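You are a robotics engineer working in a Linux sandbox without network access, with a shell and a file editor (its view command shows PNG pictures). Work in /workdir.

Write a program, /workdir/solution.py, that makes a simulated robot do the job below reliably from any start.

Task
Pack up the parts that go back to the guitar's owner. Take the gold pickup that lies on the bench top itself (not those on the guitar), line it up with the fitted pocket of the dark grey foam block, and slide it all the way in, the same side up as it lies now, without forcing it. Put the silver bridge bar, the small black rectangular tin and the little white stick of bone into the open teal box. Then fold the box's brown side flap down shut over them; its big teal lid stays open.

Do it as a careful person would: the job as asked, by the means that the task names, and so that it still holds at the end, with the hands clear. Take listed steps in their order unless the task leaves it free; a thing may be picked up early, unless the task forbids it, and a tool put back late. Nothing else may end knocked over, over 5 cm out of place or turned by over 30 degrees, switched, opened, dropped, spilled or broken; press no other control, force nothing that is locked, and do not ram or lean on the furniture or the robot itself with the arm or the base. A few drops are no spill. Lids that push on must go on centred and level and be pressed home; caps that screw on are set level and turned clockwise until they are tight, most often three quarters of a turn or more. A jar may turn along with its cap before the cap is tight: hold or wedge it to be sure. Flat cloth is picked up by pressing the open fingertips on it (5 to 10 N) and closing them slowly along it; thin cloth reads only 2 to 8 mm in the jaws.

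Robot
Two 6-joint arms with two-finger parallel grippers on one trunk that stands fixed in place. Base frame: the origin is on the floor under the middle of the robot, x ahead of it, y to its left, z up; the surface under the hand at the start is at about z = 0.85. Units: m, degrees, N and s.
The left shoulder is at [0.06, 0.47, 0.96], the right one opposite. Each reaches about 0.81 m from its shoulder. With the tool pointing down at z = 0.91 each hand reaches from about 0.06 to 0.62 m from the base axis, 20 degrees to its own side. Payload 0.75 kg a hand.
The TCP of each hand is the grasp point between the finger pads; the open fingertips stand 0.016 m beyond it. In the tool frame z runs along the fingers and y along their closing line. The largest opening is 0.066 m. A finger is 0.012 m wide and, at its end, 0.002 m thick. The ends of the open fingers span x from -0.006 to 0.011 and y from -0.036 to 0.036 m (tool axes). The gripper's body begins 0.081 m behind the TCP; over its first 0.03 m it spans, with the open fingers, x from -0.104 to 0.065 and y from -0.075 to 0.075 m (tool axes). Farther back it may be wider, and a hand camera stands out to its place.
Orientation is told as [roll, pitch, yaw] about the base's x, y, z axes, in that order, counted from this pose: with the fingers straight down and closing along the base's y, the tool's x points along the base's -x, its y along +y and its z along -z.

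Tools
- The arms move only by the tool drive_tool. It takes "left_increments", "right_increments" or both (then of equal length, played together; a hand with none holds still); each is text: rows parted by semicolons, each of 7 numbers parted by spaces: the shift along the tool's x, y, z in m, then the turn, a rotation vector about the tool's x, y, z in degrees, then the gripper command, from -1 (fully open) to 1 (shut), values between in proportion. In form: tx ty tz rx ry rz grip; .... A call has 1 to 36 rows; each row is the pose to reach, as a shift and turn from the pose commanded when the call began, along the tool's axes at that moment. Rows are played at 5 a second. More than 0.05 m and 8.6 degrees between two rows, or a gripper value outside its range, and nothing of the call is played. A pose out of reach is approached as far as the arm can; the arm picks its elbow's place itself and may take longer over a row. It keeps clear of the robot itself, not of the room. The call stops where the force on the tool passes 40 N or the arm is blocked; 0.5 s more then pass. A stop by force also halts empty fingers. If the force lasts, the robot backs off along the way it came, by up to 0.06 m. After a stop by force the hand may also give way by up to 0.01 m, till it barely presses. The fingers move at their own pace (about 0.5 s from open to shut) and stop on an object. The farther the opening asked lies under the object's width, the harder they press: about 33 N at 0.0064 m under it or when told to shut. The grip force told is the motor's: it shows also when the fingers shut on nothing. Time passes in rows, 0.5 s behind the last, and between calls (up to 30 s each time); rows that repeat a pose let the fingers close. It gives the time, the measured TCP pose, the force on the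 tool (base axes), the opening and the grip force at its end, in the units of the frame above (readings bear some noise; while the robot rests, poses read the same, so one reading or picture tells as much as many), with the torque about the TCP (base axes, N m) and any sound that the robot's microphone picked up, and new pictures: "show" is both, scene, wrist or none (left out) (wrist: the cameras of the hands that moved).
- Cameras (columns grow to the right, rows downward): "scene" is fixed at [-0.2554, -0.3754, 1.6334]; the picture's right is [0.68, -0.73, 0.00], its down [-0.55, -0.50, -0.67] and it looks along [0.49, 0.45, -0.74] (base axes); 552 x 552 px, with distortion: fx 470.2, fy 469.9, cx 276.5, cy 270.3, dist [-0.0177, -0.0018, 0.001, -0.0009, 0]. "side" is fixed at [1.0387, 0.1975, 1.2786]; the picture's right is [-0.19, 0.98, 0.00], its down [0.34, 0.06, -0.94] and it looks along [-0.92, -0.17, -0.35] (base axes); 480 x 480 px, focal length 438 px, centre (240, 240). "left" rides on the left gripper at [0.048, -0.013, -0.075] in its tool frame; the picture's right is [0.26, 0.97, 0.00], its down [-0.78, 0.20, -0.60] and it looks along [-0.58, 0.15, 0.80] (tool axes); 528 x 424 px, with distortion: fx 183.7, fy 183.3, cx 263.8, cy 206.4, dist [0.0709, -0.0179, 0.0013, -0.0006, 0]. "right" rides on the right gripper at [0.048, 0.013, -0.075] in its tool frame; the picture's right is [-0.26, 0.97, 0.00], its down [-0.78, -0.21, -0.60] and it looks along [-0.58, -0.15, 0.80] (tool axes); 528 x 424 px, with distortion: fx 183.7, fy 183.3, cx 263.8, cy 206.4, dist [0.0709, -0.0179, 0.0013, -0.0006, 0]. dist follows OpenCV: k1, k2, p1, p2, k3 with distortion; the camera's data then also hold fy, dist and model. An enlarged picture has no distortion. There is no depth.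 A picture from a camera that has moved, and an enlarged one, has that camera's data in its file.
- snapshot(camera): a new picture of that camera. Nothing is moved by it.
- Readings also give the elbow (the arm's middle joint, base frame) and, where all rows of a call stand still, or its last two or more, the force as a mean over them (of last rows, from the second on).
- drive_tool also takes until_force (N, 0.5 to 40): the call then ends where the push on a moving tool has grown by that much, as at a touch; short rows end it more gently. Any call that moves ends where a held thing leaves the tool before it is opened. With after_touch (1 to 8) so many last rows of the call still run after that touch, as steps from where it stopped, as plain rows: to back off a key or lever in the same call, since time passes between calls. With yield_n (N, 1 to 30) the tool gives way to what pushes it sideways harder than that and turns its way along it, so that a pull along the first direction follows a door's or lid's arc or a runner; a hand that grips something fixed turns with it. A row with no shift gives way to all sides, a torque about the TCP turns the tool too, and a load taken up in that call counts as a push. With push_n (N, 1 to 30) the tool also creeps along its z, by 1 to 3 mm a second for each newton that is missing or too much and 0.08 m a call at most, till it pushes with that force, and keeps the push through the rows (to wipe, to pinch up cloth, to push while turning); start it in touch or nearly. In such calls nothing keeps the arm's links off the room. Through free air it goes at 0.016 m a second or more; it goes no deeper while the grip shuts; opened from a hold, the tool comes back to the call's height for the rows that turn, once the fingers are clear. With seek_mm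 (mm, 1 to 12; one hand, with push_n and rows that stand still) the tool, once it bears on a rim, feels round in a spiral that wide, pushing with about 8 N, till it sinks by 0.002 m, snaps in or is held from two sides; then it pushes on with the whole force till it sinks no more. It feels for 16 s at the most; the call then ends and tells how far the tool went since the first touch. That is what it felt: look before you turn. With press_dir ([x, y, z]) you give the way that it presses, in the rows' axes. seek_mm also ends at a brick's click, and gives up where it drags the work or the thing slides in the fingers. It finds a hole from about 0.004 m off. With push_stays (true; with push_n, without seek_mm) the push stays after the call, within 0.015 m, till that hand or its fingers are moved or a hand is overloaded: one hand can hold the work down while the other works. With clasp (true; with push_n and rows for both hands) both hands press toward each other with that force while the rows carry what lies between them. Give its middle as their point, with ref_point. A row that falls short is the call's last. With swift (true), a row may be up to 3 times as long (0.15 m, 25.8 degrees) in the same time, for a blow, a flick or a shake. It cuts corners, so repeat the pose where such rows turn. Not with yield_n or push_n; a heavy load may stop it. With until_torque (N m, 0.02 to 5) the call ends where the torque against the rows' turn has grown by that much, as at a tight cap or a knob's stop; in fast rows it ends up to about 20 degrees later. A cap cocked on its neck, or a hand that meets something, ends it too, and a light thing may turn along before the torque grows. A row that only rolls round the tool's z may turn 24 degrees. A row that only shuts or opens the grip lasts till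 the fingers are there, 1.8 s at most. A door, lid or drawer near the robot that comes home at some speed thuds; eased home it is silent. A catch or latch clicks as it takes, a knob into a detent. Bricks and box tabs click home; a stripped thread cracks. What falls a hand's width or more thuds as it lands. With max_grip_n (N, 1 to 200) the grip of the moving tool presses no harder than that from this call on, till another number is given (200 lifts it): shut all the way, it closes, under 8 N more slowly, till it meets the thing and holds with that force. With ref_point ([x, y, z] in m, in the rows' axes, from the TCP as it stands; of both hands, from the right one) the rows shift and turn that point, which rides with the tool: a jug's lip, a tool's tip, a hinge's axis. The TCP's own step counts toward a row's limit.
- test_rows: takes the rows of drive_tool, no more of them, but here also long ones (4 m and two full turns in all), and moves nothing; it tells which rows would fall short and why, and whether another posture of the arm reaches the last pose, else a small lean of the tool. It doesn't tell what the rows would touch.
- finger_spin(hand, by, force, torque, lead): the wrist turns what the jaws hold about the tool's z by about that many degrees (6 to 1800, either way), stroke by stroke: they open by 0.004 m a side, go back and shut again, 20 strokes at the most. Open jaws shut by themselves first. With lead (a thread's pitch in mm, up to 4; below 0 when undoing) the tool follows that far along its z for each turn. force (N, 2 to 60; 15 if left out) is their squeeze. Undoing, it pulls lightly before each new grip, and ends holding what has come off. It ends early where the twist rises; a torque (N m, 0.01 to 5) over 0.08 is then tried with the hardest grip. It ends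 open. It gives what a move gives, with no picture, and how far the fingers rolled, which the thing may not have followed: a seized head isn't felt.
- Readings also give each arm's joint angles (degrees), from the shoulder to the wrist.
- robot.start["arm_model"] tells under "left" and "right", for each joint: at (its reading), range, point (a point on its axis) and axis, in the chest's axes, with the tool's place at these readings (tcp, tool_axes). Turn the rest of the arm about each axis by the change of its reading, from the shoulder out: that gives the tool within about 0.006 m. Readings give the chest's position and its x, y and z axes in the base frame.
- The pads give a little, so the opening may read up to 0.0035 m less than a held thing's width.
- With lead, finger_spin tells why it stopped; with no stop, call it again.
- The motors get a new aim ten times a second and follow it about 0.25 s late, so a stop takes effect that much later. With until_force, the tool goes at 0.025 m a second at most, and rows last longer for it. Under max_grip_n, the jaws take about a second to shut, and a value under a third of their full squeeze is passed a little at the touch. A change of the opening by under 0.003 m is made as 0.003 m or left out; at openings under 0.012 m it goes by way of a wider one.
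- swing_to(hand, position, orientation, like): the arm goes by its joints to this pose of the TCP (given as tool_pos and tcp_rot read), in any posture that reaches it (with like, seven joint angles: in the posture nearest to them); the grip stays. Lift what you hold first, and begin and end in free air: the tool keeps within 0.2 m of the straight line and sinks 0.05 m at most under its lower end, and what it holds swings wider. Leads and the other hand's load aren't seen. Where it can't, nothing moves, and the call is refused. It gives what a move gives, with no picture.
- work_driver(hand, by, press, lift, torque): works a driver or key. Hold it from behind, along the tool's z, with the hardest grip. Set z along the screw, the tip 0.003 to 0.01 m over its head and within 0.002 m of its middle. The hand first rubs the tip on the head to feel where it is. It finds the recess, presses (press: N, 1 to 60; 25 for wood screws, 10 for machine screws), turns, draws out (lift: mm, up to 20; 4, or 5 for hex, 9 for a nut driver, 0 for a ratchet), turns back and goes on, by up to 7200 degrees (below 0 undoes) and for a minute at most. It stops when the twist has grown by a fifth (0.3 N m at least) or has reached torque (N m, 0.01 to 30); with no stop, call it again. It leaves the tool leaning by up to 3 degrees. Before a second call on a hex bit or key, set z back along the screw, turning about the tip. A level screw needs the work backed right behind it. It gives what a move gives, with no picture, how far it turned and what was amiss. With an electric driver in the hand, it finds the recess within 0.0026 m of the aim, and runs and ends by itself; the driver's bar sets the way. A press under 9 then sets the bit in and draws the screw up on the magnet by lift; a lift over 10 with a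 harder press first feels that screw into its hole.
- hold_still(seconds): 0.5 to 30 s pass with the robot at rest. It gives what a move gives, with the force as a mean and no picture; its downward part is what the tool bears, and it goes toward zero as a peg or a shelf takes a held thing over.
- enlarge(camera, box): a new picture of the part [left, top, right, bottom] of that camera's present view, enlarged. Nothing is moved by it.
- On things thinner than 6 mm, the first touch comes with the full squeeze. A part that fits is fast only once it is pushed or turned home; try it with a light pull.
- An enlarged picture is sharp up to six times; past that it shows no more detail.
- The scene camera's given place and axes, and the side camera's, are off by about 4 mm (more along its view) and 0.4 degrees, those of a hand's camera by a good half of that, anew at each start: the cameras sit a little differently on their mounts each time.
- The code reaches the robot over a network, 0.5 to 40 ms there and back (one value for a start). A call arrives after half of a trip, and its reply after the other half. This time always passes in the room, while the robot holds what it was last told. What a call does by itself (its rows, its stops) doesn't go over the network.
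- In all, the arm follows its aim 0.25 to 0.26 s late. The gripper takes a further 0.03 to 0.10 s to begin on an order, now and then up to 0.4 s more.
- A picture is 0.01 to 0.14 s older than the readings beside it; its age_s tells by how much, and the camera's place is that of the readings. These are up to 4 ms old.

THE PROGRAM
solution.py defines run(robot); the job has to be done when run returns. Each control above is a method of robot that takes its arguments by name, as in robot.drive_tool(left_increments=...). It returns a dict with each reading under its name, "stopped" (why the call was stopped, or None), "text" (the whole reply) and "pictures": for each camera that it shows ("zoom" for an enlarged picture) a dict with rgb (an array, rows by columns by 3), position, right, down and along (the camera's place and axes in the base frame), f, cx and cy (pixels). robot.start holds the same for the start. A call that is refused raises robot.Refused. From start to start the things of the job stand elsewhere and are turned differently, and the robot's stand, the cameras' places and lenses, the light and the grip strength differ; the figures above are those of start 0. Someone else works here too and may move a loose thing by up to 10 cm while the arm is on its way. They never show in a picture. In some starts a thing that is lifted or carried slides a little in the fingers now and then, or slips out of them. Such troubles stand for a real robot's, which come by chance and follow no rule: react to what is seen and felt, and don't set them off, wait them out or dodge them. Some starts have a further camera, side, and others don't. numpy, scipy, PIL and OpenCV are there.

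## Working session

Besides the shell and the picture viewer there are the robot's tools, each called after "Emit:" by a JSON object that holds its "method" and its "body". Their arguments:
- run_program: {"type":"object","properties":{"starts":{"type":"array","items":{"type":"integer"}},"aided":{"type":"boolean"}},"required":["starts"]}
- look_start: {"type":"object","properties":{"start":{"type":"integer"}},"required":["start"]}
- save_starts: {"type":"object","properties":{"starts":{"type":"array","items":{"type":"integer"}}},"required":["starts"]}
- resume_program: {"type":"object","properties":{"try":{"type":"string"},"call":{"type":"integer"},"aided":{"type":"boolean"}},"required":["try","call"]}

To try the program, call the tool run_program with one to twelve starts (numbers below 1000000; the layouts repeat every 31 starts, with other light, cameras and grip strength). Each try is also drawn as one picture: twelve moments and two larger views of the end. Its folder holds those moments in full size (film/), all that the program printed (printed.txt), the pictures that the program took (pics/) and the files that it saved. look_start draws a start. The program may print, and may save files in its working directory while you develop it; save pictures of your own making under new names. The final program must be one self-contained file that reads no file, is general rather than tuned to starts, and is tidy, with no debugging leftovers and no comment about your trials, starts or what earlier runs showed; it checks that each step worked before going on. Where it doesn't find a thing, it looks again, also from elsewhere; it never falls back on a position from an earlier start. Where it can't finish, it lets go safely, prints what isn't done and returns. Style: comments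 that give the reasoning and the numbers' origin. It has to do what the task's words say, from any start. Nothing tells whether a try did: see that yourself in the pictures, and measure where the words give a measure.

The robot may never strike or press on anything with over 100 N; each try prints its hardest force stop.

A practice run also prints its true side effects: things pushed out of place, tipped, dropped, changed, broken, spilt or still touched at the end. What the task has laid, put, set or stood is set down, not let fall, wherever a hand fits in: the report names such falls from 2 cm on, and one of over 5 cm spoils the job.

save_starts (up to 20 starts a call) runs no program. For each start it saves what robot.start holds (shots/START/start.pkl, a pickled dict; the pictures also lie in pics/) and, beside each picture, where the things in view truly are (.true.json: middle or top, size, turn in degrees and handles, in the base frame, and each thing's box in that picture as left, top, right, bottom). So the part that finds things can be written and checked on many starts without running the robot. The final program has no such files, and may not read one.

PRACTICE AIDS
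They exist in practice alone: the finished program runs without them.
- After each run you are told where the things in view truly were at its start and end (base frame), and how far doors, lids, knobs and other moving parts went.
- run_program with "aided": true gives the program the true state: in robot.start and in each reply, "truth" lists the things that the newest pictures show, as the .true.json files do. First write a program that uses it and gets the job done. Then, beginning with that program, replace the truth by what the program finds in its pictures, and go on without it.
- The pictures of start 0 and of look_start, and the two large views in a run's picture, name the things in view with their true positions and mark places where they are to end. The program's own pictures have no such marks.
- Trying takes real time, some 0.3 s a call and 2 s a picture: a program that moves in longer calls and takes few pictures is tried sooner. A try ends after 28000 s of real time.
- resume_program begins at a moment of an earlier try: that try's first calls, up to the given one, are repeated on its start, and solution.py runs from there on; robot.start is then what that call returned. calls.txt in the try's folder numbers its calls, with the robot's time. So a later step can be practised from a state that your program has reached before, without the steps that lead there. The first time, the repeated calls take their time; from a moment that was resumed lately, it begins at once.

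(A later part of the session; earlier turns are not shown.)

Emit:
{"method": "run_program", "body": {"starts": [10,11,16,18,20,23,24,27,28,29,30], "aided": true}}

```text
start 10: the program ran to its end; ended at 280 s after 170 calls; force stops 0; side effects: none; picture: runs/014_start10/film.png
truly, at the start (base frame, m): new neck pickup middle [0.374, 0.277, 0.865], turned 127.0 degrees; foam tray pocket top [0.319, 0.113, 0.854], turned -80.0 degrees; nickel guitar bridge middle [0.293, -0.261, 0.857], turned -87.0 degrees; pickup box top [0.371, -0.062, 0.853], turned 109.0 degrees; pick tin middle [0.366, -0.301, 0.854], turned 26.0 degrees; bone nut blank middle [0.465, -0.331, 0.854], turned 100.0 degrees; box flap middle [0.398, -0.14, 0.932], turned to 126.0 degrees (shut 0.0, open 170.0); box lid middle [0.274, -0.096, 0.974], turned to 118.2 degrees (shut 0.0, open 175.0); pickup box middle [0.371, -0.062, 0.878], turned 109.0 degrees; foam tray middle [0.322, 0.115, 0.862], turned -80.0 degrees; gold control knob middle [0.502, -0.065, 0.857], turned -90.0 degrees; pick tin lid middle [0.366, -0.302, 0.86], turned to -0.0 degrees (shut 0.0, open 120.0); gold control knob middle [0.498, 0.172, 0.857], turned -90.0 degrees; guitar pick middle [0.496, -0.321, 0.851], turned 40.0 degrees; guitar pick middle [0.496, -0.25, 0.851], turned -80.0 degrees; gold control knob middle [0.52, 0.21, 0.857], turned -90.0 degrees
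truly, at the end (base frame, m): new neck pickup middle [0.316, 0.116, 0.869], turned 100.0 degrees; foam tray pocket top [0.317, 0.115, 0.854], turned -80.0 degrees; nickel guitar bridge middle [0.393, -0.049, 0.86], turned 112.0 degrees; pickup box top [0.371, -0.059, 0.853], turned 109.0 degrees; pick tin middle [0.364, -0.083, 0.857], turned 20.0 degrees; bone nut blank middle [0.352, -0.045, 0.857], turned -160.0 degrees; box flap middle [0.383, -0.092, 0.907], turned to -0.0 degrees (shut 0.0, open 170.0); felt oil dauber middle [0.51, 0.43, 0.877], turned -55.0 degrees; soldering block middle [0.52, -0.485, 0.859], turned -90.0 degrees; felt polishing block middle [0.525, 0.515, 0.864], turned -114.0 degrees; guitar pick middle [0.496, -0.321, 0.851], turned 40.0 degrees; oil pad tin middle [0.53, 0.61, 0.856], turned -90.0 degrees; box lid middle [0.274, -0.094, 0.974], turned to 118.5 degrees (shut 0.0, open 175.0); brass wool tip cleaner middle [0.55, -0.67, 0.863], turned -90.0 degrees; guitar pick middle [0.496, -0.25, 0.851], turned -80.0 degrees; gold guitar bridge middle [0.505, 0.745, 0.857], turned -76.0 degrees
truly, parts that move: box flap turns from 0 (shut) to 170 (open) degrees: 126 at the start, -0 to 126.1 on the way, -0 at the end; box lid turns from 0 (shut) to 175 (open) degrees: 118.2 at the start, 118.2 to 118.5 on the way, 118.5 at the end; pick tin lid turns from 0 (shut) to 120 (open) degrees: -0 at the start, -0 to -0 on the way, -0 at the end; vibrato arm turns from 0 (shut) to 130 (open) degrees: 0 at the start, 0 to 0 on the way, 0 at the end
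 [0.853, 0.867] 0
   truth moved box [1. 3.] yaw 0 None None
   truth moved tin [1. 3.] yaw 1 [0.853, 0.861] 0
   truth moved bone [1. 3.] yaw 0 [0.853, 0.861] 0
   truth box flap -0.0
  [61] flap 2.6 -0.0 box err [-6.   1.9  0. ] yaw 0.1
== park [] t 273.6 cpu 36
UNDONE [] {'pu': ([0.854, 0.884], 0), 'box flap': -0.0, 'box lid': 118.5, 'pick tin lid': -0.0} t 280.0

start 11: the program ran to its end; ended at 300 s after 180 calls; force stops 0; side effects: none; picture: runs/014_start11/film.png
truly, at the start (base frame, m): new neck pickup middle [0.418, 0.422, 0.865], turned 16.0 degrees; foam tray pocket top [0.325, 0.161, 0.854], turned 63.0 degrees; nickel guitar bridge middle [0.373, -0.357, 0.857], turned -100.0 degrees; pickup box top [0.404, -0.103, 0.853], turned 132.0 degrees; pick tin middle [0.463, -0.273, 0.854], turned -50.0 degrees; bone nut blank middle [0.47, -0.363, 0.854], turned 111.0 degrees; box flap middle [0.459, -0.164, 0.932], turned to 126.0 degrees (shut 0.0, open 170.0); box lid middle [0.327, -0.171, 0.974], turned to 118.2 degrees (shut 0.0, open 175.0); foam tray middle [0.321, 0.162, 0.862], turned 63.0 degrees; pickup box middle [0.404, -0.103, 0.878], turned 132.0 degrees; pick tin lid middle [0.463, -0.273, 0.86], turned to -0.0 degrees (shut 0.0, open 120.0); gold control knob middle [0.548, 0.172, 0.857], turned -90.0 degrees; gold control knob middle [0.552, -0.065, 0.857], turned -90.0 degrees; guitar pick middle [0.546, -0.25, 0.851], turned -80.0 degrees; gold control knob middle [0.57, 0.21, 0.857], turned -90.0 degrees; guitar pick middle [0.546, -0.321, 0.851], turned 40.0 degrees
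truly, at the end (base frame, m): new neck pickup middle [0.322, 0.16, 0.869], turned -118.0 degrees; foam tray pocket top [0.323, 0.16, 0.854], turned 62.0 degrees; nickel guitar bridge middle [0.423, -0.077, 0.86], turned 132.0 degrees; pickup box top [0.402, -0.098, 0.853], turned 132.0 degrees; pick tin middle [0.407, -0.122, 0.857], turned 42.0 degrees; bone nut blank middle [0.379, -0.093, 0.857], turned -138.0 degrees; box flap middle [0.426, -0.123, 0.907], turned to -0.0 degrees (shut 0.0, open 170.0); box lid middle [0.326, -0.167, 0.974], turned to 118.5 degrees (shut 0.0, open 175.0); felt oil dauber middle [0.56, 0.43, 0.877], turned -55.0 degrees; soldering block middle [0.57, -0.485, 0.859], turned -90.0 degrees; felt polishing block middle [0.575, 0.515, 0.864], turned -114.0 degrees; foam tray middle [0.32, 0.161, 0.862], turned 62.0 degrees; guitar pick middle [0.546, -0.321, 0.851], turned 40.0 degrees; oil pad tin middle [0.58, 0.61, 0.856], turned -90.0 degrees
truly, parts that move: box flap turns from 0 (shut) to 170 (open) degrees: 126 at the start, -0 to 126.1 on the way, -0 at the end; box lid turns from 0 (shut) to 175 (open) degrees: 118.2 at the start, 118.1 to 118.5 on the way, 118.5 at the end; pick tin lid turns from 0 (shut) to 120 (open) degrees: -0 at the start, -0 to -0 on the way, -0 at the end; neck tone pot shaft turns from 0 (shut) to 300 (open) degrees: 95 at the start, 95 to 95 on the way, 95 at the end; bridge tone pot shaft turns from 0 (shut) to 300 (open) degrees: 205 at the start, 205 to 205 on the way, 205 at the end; vibrato arm turns from 0 (shut) to 130 (open) degrees: 0 at the start, 0 to 0 on the way, 0 at the end
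3, 0.867] 0
   truth moved box [-1.  3.] yaw 0 None None
   truth moved tin [-1.  4.] yaw 0 [0.853, 0.861] 0
   truth moved bone [-1.  3.] yaw 0 [0.853, 0.861] 0
   truth box flap -0.0
  [61] flap 4.8 -0.0 box err [-4.3  7.8  0. ] yaw 1.0
== park [] t 293.7 cpu 39
UNDONE [] {'pu': ([0.854, 0.884], 0), 'box flap': -0.0, 'box lid': 118.5, 'pick tin lid': -0.0} t 300.1

start 16: the program ran to its end; ended at 303 s after 176 calls; force stops 0; side effects: none; picture: runs/014_start16/film.png
truly, at the start (base frame, m): new neck pickup middle [0.297, 0.397, 0.865], turned -24.0 degrees; foam tray pocket top [0.296, 0.155, 0.854], turned -138.0 degrees; nickel guitar bridge middle [0.298, -0.349, 0.857], turned 147.0 degrees; pickup box top [0.384, -0.073, 0.853], turned -75.0 degrees; pick tin middle [0.416, -0.213, 0.854], turned -173.0 degrees; bone nut blank middle [0.462, -0.4, 0.854], turned 101.0 degrees; box flap middle [0.361, 0.006, 0.932], turned to 126.0 degrees (shut 0.0, open 170.0); pick tin lid middle [0.416, -0.212, 0.86], turned to -0.0 degrees (shut 0.0, open 120.0); foam tray middle [0.299, 0.153, 0.862], turned -138.0 degrees; box lid middle [0.482, -0.046, 0.974], turned to 118.2 degrees (shut 0.0, open 175.0); pickup box middle [0.384, -0.073, 0.878], turned -75.0 degrees; guitar pick middle [0.496, -0.25, 0.851], turned -80.0 degrees; guitar pick middle [0.496, -0.321, 0.851], turned 40.0 degrees; gold control knob middle [0.498, 0.172, 0.857], turned -90.0 degrees; gold control knob middle [0.502, -0.065, 0.857], turned -90.0 degrees; alcohol pad dish middle [0.615, -0.29, 0.858], turned -90.0 degrees
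truly, at the end (base frame, m): new neck pickup middle [0.296, 0.151, 0.869], turned -138.0 degrees; foam tray pocket top [0.296, 0.152, 0.854], turned -138.0 degrees; nickel guitar bridge middle [0.418, -0.066, 0.86], turned 106.0 degrees; pickup box top [0.385, -0.075, 0.853], turned -74.0 degrees; pick tin middle [0.38, -0.095, 0.857], turned 15.0 degrees; bone nut blank middle [0.366, -0.058, 0.857], turned -165.0 degrees; box flap middle [0.375, -0.042, 0.907], turned to -0.0 degrees (shut 0.0, open 170.0); felt oil dauber middle [0.51, 0.43, 0.877], turned -55.0 degrees; felt polishing block middle [0.525, 0.515, 0.864], turned -114.0 degrees; soldering block middle [0.52, -0.485, 0.859], turned -90.0 degrees; oil pad tin middle [0.53, 0.61, 0.856], turned -90.0 degrees; guitar pick middle [0.496, -0.321, 0.851], turned 40.0 degrees; foam tray middle [0.299, 0.15, 0.862], turned -138.0 degrees; brass wool tip cleaner middle [0.55, -0.67, 0.863], turned -90.0 degrees; gold control knob middle [0.535, 0.28, 0.857], turned -90.0 degrees; guitar pick middle [0.496, -0.25, 0.851], turned -80.0 degrees
truly, parts that move: box flap turns from 0 (shut) to 170 (open) degrees: 126 at the start, -0 to 126 on the way, -0 at the end; pick tin lid turns from 0 (shut) to 120 (open) degrees: -0 at the start, -0 to -0 on the way, -0 at the end; box lid turns from 0 (shut) to 175 (open) degrees: 118.2 at the start, 118.2 to 118.4 on the way, 118.4 at the end; bridge tone pot shaft turns from 0 (shut) to 300 (open) degrees: 205 at the start, 205 to 205 on the way, 205 at the end; vibrato arm turns from 0 (shut) to 130 (open) degrees: 0 at the start, 0 to 0 on the way, 0 at the end
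r [2.9 0.7 0. ] yaw 1.1
  grip 0.0
  [61] t280 r spot box 0.80 d[ 1.4 -0.7  1.8] err [4.3 0.  1.8] yaw -0.0
  contact move miss [-0.7 -2.4 -8.3] F [1.2, 7.0, 18.3]
   truth box flap -0.0
  [62] flap -1.5 -0.0 box err [3.  1.3 0. ] yaw 0.7
== park [] t 297.0 cpu 38
UNDONE [] {'pu': ([0.854, 0.884], 0), 'box flap': -0.0, 'pick tin lid': -0.0, 'box lid': 118.4} t 303.3

start 18: the program ran to its end; ended at 330 s after 198 calls; force stops 2, the hardest at 40 N; side effects: none; picture: runs/014_start18/film.png
truly, at the start (base frame, m): new neck pickup middle [0.429, 0.387, 0.865], turned -121.0 degrees; foam tray pocket top [0.334, 0.166, 0.854], turned -79.0 degrees; nickel guitar bridge middle [0.26, -0.102, 0.857], turned 92.0 degrees; pickup box top [0.385, -0.066, 0.853], turned -97.0 degrees; pick tin middle [0.446, -0.281, 0.854], turned -116.0 degrees; bone nut blank middle [0.409, -0.385, 0.854], turned 114.0 degrees; box flap middle [0.395, 0.016, 0.932], turned to 126.0 degrees (shut 0.0, open 170.0); foam tray middle [0.337, 0.168, 0.862], turned -79.0 degrees; box lid middle [0.487, -0.079, 0.974], turned to 118.2 degrees (shut 0.0, open 175.0); pickup box middle [0.385, -0.066, 0.878], turned -97.0 degrees; gold control knob middle [0.498, 0.172, 0.857], turned -90.0 degrees; gold control knob middle [0.52, 0.21, 0.857], turned -90.0 degrees; pick tin lid middle [0.445, -0.281, 0.86], turned to -0.0 degrees (shut 0.0, open 120.0); gold control knob middle [0.502, -0.065, 0.857], turned -90.0 degrees; guitar pick middle [0.496, -0.25, 0.851], turned -80.0 degrees; gold control knob middle [0.535, 0.28, 0.857], turned -90.0 degrees
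truly, at the end (base frame, m): new neck pickup middle [0.334, 0.169, 0.869], turned -79.0 degrees; foam tray pocket top [0.335, 0.169, 0.854], turned -79.0 degrees; nickel guitar bridge middle [0.385, -0.039, 0.86], turned 173.0 degrees; pickup box top [0.386, -0.067, 0.853], turned -97.0 degrees; pick tin middle [0.404, -0.082, 0.857], turned 83.0 degrees; bone nut blank middle [0.364, -0.072, 0.857], turned -97.0 degrees; box flap middle [0.389, -0.033, 0.907], turned to -0.0 degrees (shut 0.0, open 170.0); felt oil dauber middle [0.51, 0.43, 0.877], turned -55.0 degrees; soldering block middle [0.52, -0.485, 0.859], turned -90.0 degrees; felt polishing block middle [0.525, 0.515, 0.864], turned -114.0 degrees; oil pad tin middle [0.53, 0.61, 0.856], turned -90.0 degrees; guitar pick middle [0.496, -0.321, 0.851], turned 40.0 degrees; foam tray middle [0.338, 0.17, 0.862], turned -79.0 degrees; brass wool tip cleaner middle [0.55, -0.67, 0.863], turned -90.0 degrees; guitar pick middle [0.496, -0.25, 0.851], turned -80.0 degrees; gold guitar bridge middle [0.505, 0.745, 0.857], turned -76.0 degrees
truly, parts that move: box flap turns from 0 (shut) to 170 (open) degrees: 126 at the start, -0 to 126 on the way, -0 at the end; box lid turns from 0 (shut) to 175 (open) degrees: 118.2 at the start, 118.2 to 118.4 on the way, 118.4 at the end; pick tin lid turns from 0 (shut) to 120 (open) degrees: -0 at the start, -0 to -0 on the way, -0 at the end; neck tone pot shaft turns from 0 (shut) to 300 (open) degrees: 95 at the start, 95 to 95 on the way, 95 at the end; meter key slides from 0 (shut) to 2 (open) mm: -0 at the start, -0 to -0 on the way, -0 at the end; vibrato arm turns from 0 (shut) to 130 (open) degrees: 0 at the start, 0 to 0 on the way, 0 at the end
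ped in row 3 (left hand): the force on the tool passed its limit at 40 N (the readings are from after the stop); the commanded pose is now the measured one).
   truth box flap -0.0
  [69] flap 1.3 -0.0 box err [-10.8  -5.8   0. ] yaw -0.2
== park [] t 322.1 cpu 44
UNDONE [] {'pu': ([0.854, 0.884], 0), 'box flap': -0.0, 'box lid': 118.4, 'pick tin lid': -0.0} t 330.5

start 20: the program ran to its end; ended at 421 s after 282 calls; force stops 0; side effects: bridge bar was dropped, not set down; nickel guitar bridge was let fall 13 cm into its place; picture: runs/014_start20/film.png
truly, at the start (base frame, m): new neck pickup middle [0.41, 0.394, 0.865], turned 157.0 degrees; foam tray pocket top [0.301, 0.063, 0.854], turned -173.0 degrees; nickel guitar bridge middle [0.289, -0.317, 0.857], turned 178.0 degrees; pickup box top [0.39, -0.123, 0.853], turned 105.0 degrees; pick tin middle [0.448, -0.309, 0.854], turned -167.0 degrees; bone nut blank middle [0.392, -0.361, 0.854], turned 118.0 degrees; box flap middle [0.412, -0.203, 0.932], turned to 126.0 degrees (shut 0.0, open 170.0); box lid middle [0.291, -0.15, 0.974], turned to 118.2 degrees (shut 0.0, open 175.0); foam tray middle [0.302, 0.06, 0.862], turned -173.0 degrees; pick tin lid middle [0.448, -0.308, 0.86], turned to -0.0 degrees (shut 0.0, open 120.0); pickup box middle [0.39, -0.123, 0.878], turned 105.0 degrees; guitar pick middle [0.496, -0.3, 0.851], turned -80.0 degrees; guitar pick middle [0.496, -0.371, 0.851], turned 40.0 degrees; gold control knob middle [0.498, 0.122, 0.857], turned -90.0 degrees; gold control knob middle [0.502, -0.115, 0.857], turned -90.0 degrees; gold control knob middle [0.52, 0.16, 0.857], turned -90.0 degrees
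truly, at the end (base frame, m): new neck pickup middle [0.298, 0.065, 0.869], turned -173.0 degrees; foam tray pocket top [0.299, 0.065, 0.854], turned -173.0 degrees; nickel guitar bridge middle [0.512, -0.265, 0.857], turned -31.0 degrees; pickup box top [0.388, -0.116, 0.853], turned 105.0 degrees; pick tin middle [0.39, -0.141, 0.857], turned -166.0 degrees; bone nut blank middle [0.378, -0.101, 0.857], turned -165.0 degrees; box flap middle [0.41, -0.196, 0.932], turned to 126.1 degrees (shut 0.0, open 170.0); felt polishing block middle [0.525, 0.465, 0.864], turned -114.0 degrees; felt oil dauber middle [0.51, 0.38, 0.877], turned -55.0 degrees; soldering block middle [0.52, -0.535, 0.859], turned -90.0 degrees; box lid middle [0.289, -0.143, 0.974], turned to 118.2 degrees (shut 0.0, open 175.0); guitar pick middle [0.496, -0.371, 0.851], turned 40.0 degrees; oil pad tin middle [0.53, 0.56, 0.856], turned -90.0 degrees; guitar pick middle [0.496, -0.3, 0.851], turned -80.0 degrees; guitar pick middle [0.592, -0.429, 0.853], turned 110.0 degrees; pick tin lid middle [0.39, -0.141, 0.863], turned to -0.0 degrees (shut 0.0, open 120.0)
truly, parts that move: box flap turns from 0 (shut) to 170 (open) degrees: 126 at the start, 126 to 126.1 on the way, 126.1 at the end; box lid turns from 0 (shut) to 175 (open) degrees: 118.2 at the start, 118.1 to 118.2 on the way, 118.2 at the end; pick tin lid turns from 0 (shut) to 120 (open) degrees: -0 at the start, -0 to -0 on the way, -0 at the end; neck tone pot shaft turns from 0 (shut) to 300 (open) degrees: 95 at the start, 95 to 95 on the way, 95 at the end; meter key slides from 0 (shut) to 2 (open) mm: -0 at the start, -0 to -0 on the way, -0 at the end; vibrato arm turns from 0 (shut) to 130 (open) degrees: 0 at the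 start, 0 to 0 on the way, 0 at the end; vibrato rocker turns from -2 (shut) to 12 (open) degrees: -0 at the start, -0 to -0 on the way, -0 at the end; bridge tone pot shaft turns from 0 (shut) to 300 (open) degrees: 205 at the start, 205 to 205 on the way, 205 at the end
] t408 r spot tin 0.86 d[-5.   2.5 -0.3] err [ 1.6 -2.8  2.7] yaw 0.3
== pack ['bone'] t 408.2 cpu 45
  [86] t415 r spot bone 0.99 d[ 0.  -0.3  0.5] err [ 3.6 -3.4  3.5] yaw -0.1
== park [] t 414.9 cpu 45
UNDONE ['the bridge is not seen in the box', 'the flap is not shut'] {'pu': ([0.854, 0.884], 0), 'box flap': 126.1, 'box lid': 118.2, 'pick tin lid': -0.0} t 420.9

start 23: the program ran to its end; ended at 298 s after 179 calls; force stops 0; side effects: none; picture: runs/014_start23/film.png
truly, at the start (base frame, m): new neck pickup middle [0.249, 0.351, 0.865], turned -108.0 degrees; foam tray pocket top [0.334, 0.158, 0.854], turned 29.0 degrees; nickel guitar bridge middle [0.336, -0.153, 0.857], turned -97.0 degrees; pickup box top [0.351, -0.003, 0.853], turned 93.0 degrees; pick tin middle [0.433, -0.291, 0.854], turned 119.0 degrees; bone nut blank middle [0.38, -0.391, 0.854], turned -78.0 degrees; box flap middle [0.356, -0.085, 0.932], turned to 126.0 degrees (shut 0.0, open 170.0); box lid middle [0.249, -0.008, 0.974], turned to 118.2 degrees (shut 0.0, open 175.0); pick tin lid middle [0.433, -0.291, 0.86], turned to -0.0 degrees (shut 0.0, open 120.0); pickup box middle [0.351, -0.003, 0.878], turned 93.0 degrees; foam tray middle [0.331, 0.161, 0.862], turned 29.0 degrees; guitar pick middle [0.496, -0.25, 0.851], turned -80.0 degrees; guitar pick middle [0.496, -0.321, 0.851], turned 40.0 degrees; alcohol pad dish middle [0.615, -0.29, 0.858], turned -90.0 degrees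; guitar pick middle [0.592, -0.38, 0.853], turned 110.0 degrees; gold control knob middle [0.498, 0.172, 0.857], turned -90.0 degrees
truly, at the end (base frame, m): new neck pickup middle [0.332, 0.158, 0.869], turned -151.0 degrees; foam tray pocket top [0.332, 0.158, 0.854], turned 30.0 degrees; nickel guitar bridge middle [0.351, 0.033, 0.86], turned 2.0 degrees; pick tin middle [0.373, -0.006, 0.857], turned -86.0 degrees; bone nut blank middle [0.333, -0.008, 0.857], turned -87.0 degrees; box flap middle [0.354, -0.036, 0.907], turned to -0.0 degrees (shut 0.0, open 170.0); felt oil dauber middle [0.51, 0.43, 0.877], turned -55.0 degrees; soldering block middle [0.52, -0.485, 0.859], turned -90.0 degrees; felt polishing block middle [0.525, 0.515, 0.864], turned -114.0 degrees; oil pad tin middle [0.53, 0.61, 0.856], turned -90.0 degrees; guitar pick middle [0.496, -0.321, 0.851], turned 40.0 degrees; brass wool tip cleaner middle [0.55, -0.67, 0.863], turned -90.0 degrees; foam tray middle [0.33, 0.16, 0.862], turned 30.0 degrees; guitar pick middle [0.496, -0.25, 0.851], turned -80.0 degrees; gold guitar bridge middle [0.505, 0.745, 0.857], turned -76.0 degrees; guitar pick middle [0.592, -0.38, 0.853], turned 110.0 degrees
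truly, parts that move: box flap turns from 0 (shut) to 170 (open) degrees: 126 at the start, -0 to 126.1 on the way, -0 at the end; box lid turns from 0 (shut) to 175 (open) degrees: 118.2 at the start, 118.2 to 118.3 on the way, 118.3 at the end; pick tin lid turns from 0 (shut) to 120 (open) degrees: -0 at the start, -0 to -0 on the way, -0 at the end; neck tone pot shaft turns from 0 (shut) to 300 (open) degrees: 95 at the start, 95 to 95 on the way, 95 at the end; vibrato arm turns from 0 (shut) to 130 (open) degrees: 0 at the start, 0 to 0 on the way, 0 at the end
0. ] yaw 0.9
  grip 0.0
  [63] t276 r spot box 0.92 d[0.1 0.2 0.4] err [-11.8   2.9   0.4] yaw 0.2
  contact move miss [ -1.7   0.4 -10.3] F [9.2, 13.0, 21.1]
   truth box flap -0.0
  [64] flap 1.0 -0.0 box err [-12.3   1.5   0. ] yaw 0.7
== park [] t 291.0 cpu 39
UNDONE [] {'pu': ([0.854, 0.884], 0), 'box flap': -0.0, 'box lid': 118.3, 'pick tin lid': -0.0} t 298.5

start 24: the program ran to its end; ended at 300 s after 175 calls; force stops 0; side effects: none; picture: runs/014_start24/film.png
truly, at the start (base frame, m): new neck pickup middle [0.261, 0.3, 0.865], turned 169.0 degrees; foam tray pocket top [0.278, 0.168, 0.854], turned -37.0 degrees; nickel guitar bridge middle [0.349, -0.266, 0.857], turned -57.0 degrees; pickup box top [0.349, -0.037, 0.853], turned 101.0 degrees; pick tin middle [0.433, -0.164, 0.854], turned 6.0 degrees; bone nut blank middle [0.269, -0.304, 0.854], turned 127.0 degrees; box flap middle [0.366, -0.118, 0.932], turned to 126.0 degrees (shut 0.0, open 170.0); box lid middle [0.249, -0.057, 0.974], turned to 118.2 degrees (shut 0.0, open 175.0); foam tray middle [0.279, 0.171, 0.862], turned -37.0 degrees; pick tin lid middle [0.433, -0.165, 0.86], turned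 to -0.0 degrees (shut 0.0, open 120.0); pickup box middle [0.349, -0.037, 0.878], turned 101.0 degrees; guitar pick middle [0.496, -0.25, 0.851], turned -80.0 degrees; gold control knob middle [0.502, -0.065, 0.857], turned -90.0 degrees; gold control knob middle [0.498, 0.172, 0.857], turned -90.0 degrees; guitar pick middle [0.496, -0.321, 0.851], turned 40.0 degrees; gold control knob middle [0.52, 0.21, 0.857], turned -90.0 degrees
truly, at the end (base frame, m): new neck pickup middle [0.277, 0.17, 0.869], turned 143.0 degrees; foam tray pocket top [0.277, 0.169, 0.854], turned -37.0 degrees; nickel guitar bridge middle [0.352, -0.004, 0.86], turned 12.0 degrees; pickup box top [0.352, -0.032, 0.853], turned 102.0 degrees; pick tin middle [0.384, -0.044, 0.857], turned -108.0 degrees; bone nut blank middle [0.344, -0.046, 0.857], turned 104.0 degrees; box flap middle [0.359, -0.065, 0.907], turned to -0.0 degrees (shut 0.0, open 170.0); felt oil dauber middle [0.51, 0.43, 0.877], turned -55.0 degrees; felt polishing block middle [0.525, 0.515, 0.864], turned -114.0 degrees; soldering block middle [0.52, -0.485, 0.859], turned -90.0 degrees; oil pad tin middle [0.53, 0.61, 0.856], turned -90.0 degrees; guitar pick middle [0.496, -0.321, 0.851], turned 40.0 degrees; foam tray middle [0.279, 0.173, 0.862], turned -37.0 degrees; brass wool tip cleaner middle [0.55, -0.67, 0.863], turned -90.0 degrees; guitar pick middle [0.496, -0.25, 0.851], turned -80.0 degrees; gold control knob middle [0.535, 0.28, 0.857], turned -90.0 degrees
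truly, parts that move: box flap turns from 0 (shut) to 170 (open) degrees: 126 at the start, -0 to 126.1 on the way, -0 at the end; box lid turns from 0 (shut) to 175 (open) degrees: 118.2 at the start, 118.2 to 118.5 on the way, 118.5 at the end; pick tin lid turns from 0 (shut) to 120 (open) degrees: -0 at the start, -0 to -0 on the way, -0 at the end; neck tone pot shaft turns from 0 (shut) to 300 (open) degrees: 95 at the start, 95 to 95 on the way, 95 at the end; vibrato arm turns from 0 (shut) to 130 (open) degrees: 0 at the start, 0 to 0 on the way, 0 at the end
[0.853, 0.867] 0
   truth moved box [2. 5.] yaw 1 None None
   truth moved tin [2. 6.] yaw 1 [0.853, 0.861] 0
   truth moved bone [2. 5.] yaw 1 [0.853, 0.861] 0
   truth box flap -0.0
  [63] flap 3.6 -0.0 box err [-1.3  0.5  0. ] yaw -1.9
== park [] t 293.5 cpu 44
UNDONE [] {'pu': ([0.854, 0.884], 0), 'box flap': -0.0, 'box lid': 118.5, 'pick tin lid': -0.0} t 300.2

start 27: the program ran to its end; ended at 481 s after 344 calls; force stops 1, the hardest at 40 N; side effects: none; picture: runs/014_start27/film.png
truly, at the start (base frame, m): new neck pickup middle [0.25, 0.276, 0.865], turned -172.0 degrees; foam tray pocket top [0.346, 0.132, 0.854], turned -16.0 degrees; nickel guitar bridge middle [0.268, -0.243, 0.857], turned -26.0 degrees; pickup box top [0.311, -0.065, 0.853], turned -147.0 degrees; pick tin middle [0.436, -0.332, 0.854], turned 83.0 degrees; bone nut blank middle [0.392, -0.388, 0.854], turned 83.0 degrees; box flap middle [0.381, -0.02, 0.932], turned to 126.0 degrees (shut 0.0, open 170.0); box lid middle [0.367, -0.151, 0.974], turned to 118.2 degrees (shut 0.0, open 175.0); pickup box middle [0.311, -0.065, 0.878], turned -147.0 degrees; foam tray middle [0.346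, 0.136, 0.862], turned -16.0 degrees; pick tin lid middle [0.437, -0.332, 0.86], turned to -0.0 degrees (shut 0.0, open 120.0); guitar pick middle [0.496, -0.25, 0.851], turned -80.0 degrees; guitar pick middle [0.496, -0.321, 0.851], turned 40.0 degrees; gold control knob middle [0.502, -0.065, 0.857], turned -90.0 degrees; gold control knob middle [0.498, 0.172, 0.857], turned -90.0 degrees; alcohol pad dish middle [0.615, -0.29, 0.858], turned -90.0 degrees
truly, at the end (base frame, m): new neck pickup middle [0.342, 0.13, 0.869], turned 163.0 degrees; foam tray pocket top [0.342, 0.13, 0.854], turned -16.0 degrees; nickel guitar bridge middle [0.268, -0.243, 0.857], turned -26.0 degrees; pickup box top [0.31, -0.062, 0.853], turned -147.0 degrees; pick tin middle [0.436, -0.332, 0.854], turned 83.0 degrees; bone nut blank middle [0.295, -0.061, 0.857], turned -147.0 degrees; box flap middle [0.379, -0.016, 0.932], turned to 126.0 degrees (shut 0.0, open 170.0); pick tin lid middle [0.437, -0.332, 0.86], turned to -0.0 degrees (shut 0.0, open 120.0); felt oil dauber middle [0.51, 0.43, 0.877], turned -55.0 degrees; soldering block middle [0.52, -0.485, 0.859], turned -90.0 degrees; felt polishing block middle [0.525, 0.515, 0.864], turned -114.0 degrees; box lid middle [0.366, -0.148, 0.974], turned to 118.2 degrees (shut 0.0, open 175.0); oil pad tin middle [0.53, 0.61, 0.856], turned -90.0 degrees; guitar pick middle [0.496, -0.321, 0.851], turned 40.0 degrees; brass wool tip cleaner middle [0.55, -0.67, 0.863], turned -90.0 degrees; guitar pick middle [0.496, -0.25, 0.851], turned -80.0 degrees
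truly, parts that move: box flap turns from 0 (shut) to 170 (open) degrees: 126 at the start, 126 to 126 on the way, 126 at the end; box lid turns from 0 (shut) to 175 (open) degrees: 118.2 at the start, 118.2 to 118.2 on the way, 118.2 at the end; pick tin lid turns from 0 (shut) to 120 (open) degrees: -0 at the start, -0 to -0 on the way, -0 at the end; neck tone pot shaft turns from 0 (shut) to 300 (open) degrees: 95 at the start, 95 to 95 on the way, 95 at the end; vibrato arm turns from 0 (shut) to 130 (open) degrees: 0 at the start, 0 to 0 on the way, 0 at the end; vibrato rocker turns from -2 (shut) to 12 (open) degrees: -0 at the start, -0 to -0 on the way, -0 at the end
 from after the stop); the commanded pose is now the measured one).
  [113] t472 r spot bone 0.99 d[-1.6  0.2  0.5] err [ 0.  -0.8  3.5] yaw 0.7
== park [] t 472.5 cpu 51
UNDONE ['the bridge is not seen in the box', 'the tin is not seen in the box', 'the flap is not shut'] {'pu': ([0.854, 0.884], 0), 'box flap': 126.0, 'box lid': 118.2, 'pick tin lid': -0.0} t 480.5

start 28: the program ran to its end; ended at 324 s after 195 calls; force stops 0; side effects: none; picture: runs/014_start28/film.png
truly, at the start (base frame, m): new neck pickup middle [0.47, 0.426, 0.865], turned 94.0 degrees; foam tray pocket top [0.395, 0.166, 0.854], turned -137.0 degrees; nickel guitar bridge middle [0.283, -0.067, 0.857], turned -59.0 degrees; pickup box top [0.422, -0.052, 0.853], turned -96.0 degrees; pick tin middle [0.468, -0.164, 0.854], turned 49.0 degrees; bone nut blank middle [0.502, -0.263, 0.854], turned 97.0 degrees; box flap middle [0.429, 0.031, 0.932], turned to 126.0 degrees (shut 0.0, open 170.0); foam tray middle [0.398, 0.164, 0.862], turned -137.0 degrees; pickup box middle [0.422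, -0.052, 0.878], turned -96.0 degrees; box lid middle [0.524, -0.061, 0.974], turned to 118.2 degrees (shut 0.0, open 175.0); pick tin lid middle [0.468, -0.164, 0.86], turned to -0.0 degrees (shut 0.0, open 120.0); gold control knob middle [0.548, 0.222, 0.857], turned -90.0 degrees; gold control knob middle [0.552, -0.015, 0.857], turned -90.0 degrees; guitar pick middle [0.546, -0.2, 0.851], turned -80.0 degrees; gold control knob middle [0.57, 0.26, 0.857], turned -90.0 degrees; guitar pick middle [0.546, -0.271, 0.851], turned 40.0 degrees
truly, at the end (base frame, m): new neck pickup middle [0.393, 0.166, 0.869], turned 43.0 degrees; foam tray pocket top [0.392, 0.166, 0.854], turned -137.0 degrees; nickel guitar bridge middle [0.42, -0.015, 0.86], turned -5.0 degrees; pick tin middle [0.447, -0.059, 0.857], turned 83.0 degrees; bone nut blank middle [0.401, -0.061, 0.857], turned 84.0 degrees; box flap middle [0.424, -0.02, 0.907], turned to -0.0 degrees (shut 0.0, open 170.0); felt oil dauber middle [0.56, 0.48, 0.877], turned -55.0 degrees; soldering block middle [0.57, -0.435, 0.859], turned -90.0 degrees; felt polishing block middle [0.575, 0.565, 0.864], turned -114.0 degrees; foam tray middle [0.395, 0.164, 0.862], turned -137.0 degrees; brass wool tip cleaner middle [0.6, -0.62, 0.863], turned -90.0 degrees; oil pad tin middle [0.58, 0.66, 0.856], turned -90.0 degrees; guitar pick middle [0.546, -0.271, 0.851], turned 40.0 degrees
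truly, parts that move: box flap turns from 0 (shut) to 170 (open) degrees: 126 at the start, -0 to 126 on the way, -0 at the end; box lid turns from 0 (shut) to 175 (open) degrees: 118.2 at the start, 118.2 to 118.4 on the way, 118.4 at the end; pick tin lid turns from 0 (shut) to 120 (open) degrees: -0 at the start, -0 to -0 on the way, -0 at the end; neck tone pot shaft turns from 0 (shut) to 300 (open) degrees: 95 at the start, 95 to 95 on the way, 95 at the end; vibrato arm turns from 0 (shut) to 130 (open) degrees: 0 at the start, 0 to 0 on the way, 0 at the end
err [7.9 5.6 0. ] yaw 0.4
  grip 0.0
  [69] t301 l spot box 0.78 d[ 1.7 -1.4  0.8] err [9.6 4.2 0.8] yaw 0.9
  contact move miss [-0.7  0.4 -9.2] F [4.4, -6.2, 3.6]
   truth box flap -0.0
  [70] flap 0.9 -0.0 box err [7.6 4.7 0. ] yaw 0.9
== park [] t 315.6 cpu 39
UNDONE [] {'pu': ([0.854, 0.884], 0), 'box flap': -0.0, 'box lid': 118.4, 'pick tin lid': -0.0} t 323.8

start 29: the program ran to its end; ended at 315 s after 184 calls; force stops 0; side effects: none; picture: runs/014_start29/film.png
truly, at the start (base frame, m): new neck pickup middle [0.244, 0.343, 0.865], turned -127.0 degrees; foam tray pocket top [0.313, 0.165, 0.854], turned 91.0 degrees; nickel guitar bridge middle [0.236, -0.184, 0.857], turned -67.0 degrees; pickup box top [0.351, -0.029, 0.853], turned -107.0 degrees; pick tin middle [0.393, -0.155, 0.854], turned 178.0 degrees; bone nut blank middle [0.278, -0.378, 0.854], turned -109.0 degrees; box flap middle [0.374, 0.05, 0.932], turned to 126.0 degrees (shut 0.0, open 170.0); box lid middle [0.449, -0.059, 0.974], turned to 118.2 degrees (shut 0.0, open 175.0); foam tray middle [0.309, 0.164, 0.862], turned 91.0 degrees; pickup box middle [0.351, -0.029, 0.878], turned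 -107.0 degrees; pick tin lid middle [0.393, -0.154, 0.86], turned to -0.0 degrees (shut 0.0, open 120.0); gold control knob middle [0.498, 0.172, 0.857], turned -90.0 degrees; gold control knob middle [0.502, -0.065, 0.857], turned -90.0 degrees; gold control knob middle [0.52, 0.21, 0.857], turned -90.0 degrees; guitar pick middle [0.496, -0.25, 0.851], turned -80.0 degrees; guitar pick middle [0.496, -0.321, 0.851], turned 40.0 degrees
truly, at the end (base frame, m): new neck pickup middle [0.316, 0.167, 0.869], turned 91.0 degrees; foam tray pocket top [0.316, 0.166, 0.854], turned 91.0 degrees; nickel guitar bridge middle [0.357, 0.0, 0.86], turned -16.0 degrees; pickup box top [0.352, -0.03, 0.853], turned -106.0 degrees; pick tin middle [0.376, -0.047, 0.857], turned 76.0 degrees; bone nut blank middle [0.337, -0.038, 0.857], turned -106.0 degrees; box flap middle [0.361, 0.003, 0.907], turned to -0.0 degrees (shut 0.0, open 170.0); felt oil dauber middle [0.51, 0.43, 0.877], turned -55.0 degrees; felt polishing block middle [0.525, 0.515, 0.864], turned -114.0 degrees; soldering block middle [0.52, -0.485, 0.859], turned -90.0 degrees; oil pad tin middle [0.53, 0.61, 0.856], turned -90.0 degrees; guitar pick middle [0.496, -0.321, 0.851], turned 40.0 degrees; foam tray middle [0.312, 0.165, 0.862], turned 91.0 degrees; brass wool tip cleaner middle [0.55, -0.67, 0.863], turned -90.0 degrees; gold control knob middle [0.535, 0.28, 0.857], turned -90.0 degrees; gold guitar bridge middle [0.505, 0.745, 0.857], turned -76.0 degrees
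truly, parts that move: box flap turns from 0 (shut) to 170 (open) degrees: 126 at the start, -0 to 126.1 on the way, -0 at the end; box lid turns from 0 (shut) to 175 (open) degrees: 118.2 at the start, 118.2 to 118.4 on the way, 118.4 at the end; pick tin lid turns from 0 (shut) to 120 (open) degrees: -0 at the start, -0 to -0 on the way, -0 at the end; neck tone pot shaft turns from 0 (shut) to 300 (open) degrees: 95 at the start, 95 to 95 on the way, 95 at the end; vibrato arm turns from 0 (shut) to 130 (open) degrees: 0 at the start, 0 to 0 on the way, 0 at the end
3  0. ] yaw 0.4
  grip 0.0
  [61] t292 l spot box 0.83 d[-1.1 -0.2  1.8] err [-5.1  2.1  1.8] yaw 0.6
  contact move miss [-0.9  1.7 -8.9] F [12.4, -19.4, 18.9]
   truth box flap -0.0
  [62] flap 0.8 -0.0 box err [-4.3  2.   0. ] yaw -0.1
== park [] t 306.9 cpu 38
UNDONE [] {'pu': ([0.854, 0.884], 0), 'box flap': -0.0, 'box lid': 118.4, 'pick tin lid': -0.0} t 315.0

start 30: the program ran to its end; ended at 317 s after 191 calls; force stops 0; side effects: none; picture: runs/014_start30/film.png
truly, at the start (base frame, m): new neck pickup middle [0.379, 0.415, 0.865], turned 110.0 degrees; foam tray pocket top [0.313, 0.1, 0.854], turned -65.0 degrees; nickel guitar bridge middle [0.308, -0.309, 0.857], turned -22.0 degrees; pickup box top [0.341, -0.102, 0.853], turned 91.0 degrees; pick tin middle [0.403, -0.326, 0.854], turned 146.0 degrees; bone nut blank middle [0.359, -0.247, 0.854], turned 8.0 degrees; box flap middle [0.342, -0.184, 0.932], turned to 126.0 degrees (shut 0.0, open 170.0); box lid middle [0.239, -0.103, 0.974], turned to 118.2 degrees (shut 0.0, open 175.0); oil pad tin middle [0.53, 0.61, 0.856], turned -90.0 degrees; gold guitar bridge middle [0.505, 0.745, 0.857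], turned -76.0 degrees; felt polishing block middle [0.525, 0.515, 0.864], turned -114.0 degrees; pick tin lid middle [0.403, -0.326, 0.86], turned to -0.0 degrees (shut 0.0, open 120.0); pickup box middle [0.341, -0.102, 0.878], turned 91.0 degrees; felt oil dauber middle [0.51, 0.43, 0.877], turned -55.0 degrees; guitar pick middle [0.496, -0.25, 0.851], turned -80.0 degrees; mixing cup middle [0.51, 0.84, 0.867], turned -90.0 degrees
truly, at the end (base frame, m): new neck pickup middle [0.314, 0.102, 0.869], turned 115.0 degrees; foam tray pocket top [0.314, 0.102, 0.854], turned -65.0 degrees; nickel guitar bridge middle [0.348, -0.069, 0.86], turned 2.0 degrees; pickup box top [0.342, -0.098, 0.853], turned 91.0 degrees; pick tin middle [0.362, -0.112, 0.857], turned -86.0 degrees; bone nut blank middle [0.326, -0.112, 0.857], turned -88.0 degrees; box flap middle [0.344, -0.133, 0.907], turned to -0.0 degrees (shut 0.0, open 170.0); felt oil dauber middle [0.51, 0.43, 0.877], turned -55.0 degrees; soldering block middle [0.52, -0.485, 0.859], turned -90.0 degrees; felt polishing block middle [0.525, 0.515, 0.864], turned -114.0 degrees; guitar pick middle [0.496, -0.321, 0.851], turned 40.0 degrees; oil pad tin middle [0.53, 0.61, 0.856], turned -90.0 degrees; box lid middle [0.24, -0.101, 0.974], turned to 118.4 degrees (shut 0.0, open 175.0); brass wool tip cleaner middle [0.55, -0.67, 0.863], turned -90.0 degrees; gold control knob middle [0.535, 0.28, 0.857], turned -90.0 degrees; guitar pick middle [0.496, -0.25, 0.851], turned -80.0 degrees
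truly, parts that move: box flap turns from 0 (shut) to 170 (open) degrees: 126 at the start, -0 to 126.1 on the way, -0 at the end; box lid turns from 0 (shut) to 175 (open) degrees: 118.2 at the start, 118.2 to 118.4 on the way, 118.4 at the end; pick tin lid turns from 0 (shut) to 120 (open) degrees: -0 at the start, -0 to -0 on the way, -0 at the end; meter key slides from 0 (shut) to 2 (open) mm: -0 at the start, -0 to -0 on the way, -0 at the end; scale key slides from 0 (shut) to 2 (open) mm: -0 at the start, -0 to -0 on the way, -0 at the end; bridge tone pot shaft turns from 0 (shut) to 300 (open) degrees: 205 at the start, 205 to 205 on the way, 205 at the end; vibrato arm turns from 0 (shut) to 130 (open) degrees: 0 at the start, 0 to 0 on the way, 0 at the end
w 1 [0.853, 0.867] 0
   truth moved box [1. 5.] yaw 0 None None
   truth moved tin [1. 6.] yaw 1 [0.853, 0.861] 0
   truth moved bone [1. 4.] yaw 1 [0.853, 0.861] 0
   truth box flap -0.0
  [67] flap 2.6 -0.0 box err [0.7 8.2 0. ] yaw 0.2
== park [] t 311.1 cpu 47
UNDONE [] {'pu': ([0.854, 0.884], 0), 'box flap': -0.0, 'box lid': 118.4, 'pick tin lid': -0.0} t 316.9
```

```bash
cd /workdir; sed -n '/== pack \[.bridge/,$p' runs/014_start20/printed.txt | grep -v "^ *$" | cut -c1-140 | head -64
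```

```text
== pack ['bridge'] t 159.6 cpu 28
  [41] t163 r spot bridge 1.00 d[ 0.3 -0.1  0.9] err [ 2.1 -2.3  0.9] yaw -0.2
  [42] t166 r spot bridge 0.96 d[0.2 0.2 1.7] err [ 2.3 -2.1  1.7] yaw -0.3
  [43] t168 r spot bridge 0.93 d[-0.3  0.1  3.8] err [ 2.  -2.   3.8] yaw -0.2
  touch miss [ 0.4  1.1 -0.7] F [4.0, 1.2, 10.5]
  grip 10.9
   STOPPED stopped in row 4 (right hand): the held thing left the tool; the commanded pose is now the measured one
Trouble: the right arm was stopped (stopped in row 4 (right hand): the held thing left the tool; the commanded pose is now the measured one)
  grip 0.0
   truth moved bridge [223.  52.] yaw -209 [0.85, 0.863] 90
   truth moved tin [  9. -19.] yaw 312 [0.85, 0.859] 0
  [44] t186 r spot bridge NONE
  [45] t190 r spot bridge 0.77 d[ 33.1 -53.1   2.2] err [ 6.  -6.3  2.2] yaw 0.2
  [46] t195 r spot bridge 0.74 tipped d[ 8.3 -1.8  0.5] err [14.3 -8.   0.5] yaw 0.0
  [47] t198 r spot bridge 0.71 tipped d[10.8 -6.2  0.2] err [ 25.1 -14.3   0.2] yaw 1.5
Trouble: the bridge is not where it was.
  [48] t202 r spot bridge 0.86 d[20.8 25.6  0.2] err [45.8 11.3  0.2] yaw -63.1
  [49] t207 r spot bridge 0.87 tipped d[ 1.5 21.2  1.3] err [47.3 32.5  1.3] yaw -62.8
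Trouble: the bridge is not where it was.
  [50] t209 r spot bridge 0.78 tipped d[-0.2 -0.1  0.7] err [47.1 32.4  0.7] yaw -62.9
  [51] t212 r spot bridge 0.93 tipped d[ -1.9 -25.6   0.8] err [45.2  6.7  0.8] yaw -62.9
Trouble: the bridge is not where it was.
  [52] t214 r spot bridge 0.75 tipped d[0.2 2.2 1.3] err [45.4  9.   1.3] yaw -62.9
  [53] t217 r spot bridge 0.76 tipped d[-0.2  0.3  0.3] err [45.3  9.3  0.3] yaw -62.8
  [54] t219 r spot bridge 0.84 tipped d[-0.1  0.  -0.1] err [45.2  9.3 -0.1] yaw -62.8
  touch miss [-0.4  0.1 -2.2] F [3.2, 2.3, 13.4]
  grip 0.0
Trouble: the fingers missed the bridge.
  [55] t228 r spot bridge 0.81 tipped d[ 0.4 -0.   0.2] err [45.6  9.2  0.2] yaw -62.9
  [56] t230 r spot bridge 0.78 tipped d[-0.   0.4  0.6] err [45.5  9.6  0.6] yaw -62.8
  [57] t232 r spot bridge 0.86 tipped d[-0.2 -0.6  0.3] err [45.4  9.   0.3] yaw -62.8
  touch miss [-0.3 -0.4 -2.2] F [-22.7, -9.0, 1.7]
  grip 0.0
Trouble: the fingers missed the bridge.
  [58] t246 r spot bridge 0.84 tipped d[0.3 0.4 2.1] err [45.7  9.4  2.1] yaw -62.9
  [59] t248 r spot bridge 0.80 tipped d[0.1 0.8 1.4] err [45.8 10.2  1.4] yaw -62.8
  [60] t250 r spot bridge 0.84 tipped d[-0.4 -0.9 -0.1] err [45.4  9.3 -0.1] yaw -62.8
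  touch miss [-0.9  0.9 -2.2] F [15.6, 5.5, 16.0]
  grip 0.0
Trouble: the fingers missed the bridge.
  [61] t262 r spot bridge 0.80 tipped d[-0.1  0.1  0.5] err [45.3  9.4  0.5] yaw -62.9
  [62] t264 r spot bridge 0.76 tipped d[-0.  -0.2  0.4] err [45.3  9.2  0.4] yaw -62.8
  [63] t266 r spot bridge 0.82 tipped d[0.1 0.  0.2] err [45.4  9.3  0.2] yaw -62.8
  touch miss [-1.  -0.5 -2.3] F [26.9, 10.6, 1.6]
  grip 0.0
Trouble: the fingers missed the bridge.
  [64] t280 r spot bridge 0.79 tipped d[-0.4  0.3  0.2] err [44.9  9.6  0.2] yaw -62.8
  [65] t283 r spot bridge 0.76 tipped d[ 0.5 -0.2  0.2] err [45.5  9.4  0.2] yaw -62.9
  [66] t285 r spot bridge 0.82 tipped d[-0.1  0.  -0.3] err [45.4  9.4 -0.3] yaw -62.8
  touch miss [-1.9 -0.4 -2.3] F [-23.1, -8.7, 3.8]
  grip 0.0
Trouble: the fingers missed the bridge.
  [67] t294 r spot bridge 0.78 tipped d[0.2 0.4 1.2] err [45.6  9.8  1.2] yaw -62.8
  [68] t296 r spot bridge 0.79 tipped d[-0.   0.   1.2] err [45.6  9.8  1.2] yaw -62.8
  [69] t299 r spot bridge 0.77 tipped d[-0.1  0.2  0.3] err [45.5 10.   0.3] yaw -62.8
  touch miss [-1.2 -0.1 -2.3] F [27.4, 10.7, 1.8]
  grip 0.0
Trouble: the fingers missed the bridge.
== FAILED
== pack ['tin'] t 311.4 cpu 38
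  [70] t316 r spot tin 1.00 d[  8.1 -19.1   1.4] err [ 1.6 -3.4  1.4] yaw 0.6
  [71] t320 r spot tin 0.81 d[ 0.9 -0.1  1.1] err [ 2.5 -3.6  1.1] yaw 0.6
  [72] t322 r spot tin 0.98 d[-0.8  0.5  1.7] err [ 1.7 -3.   1.7] yaw 0.5
  touch miss [ 0.9 -0.3 -0.4] F [0.2, 0.7, 7.2]
```

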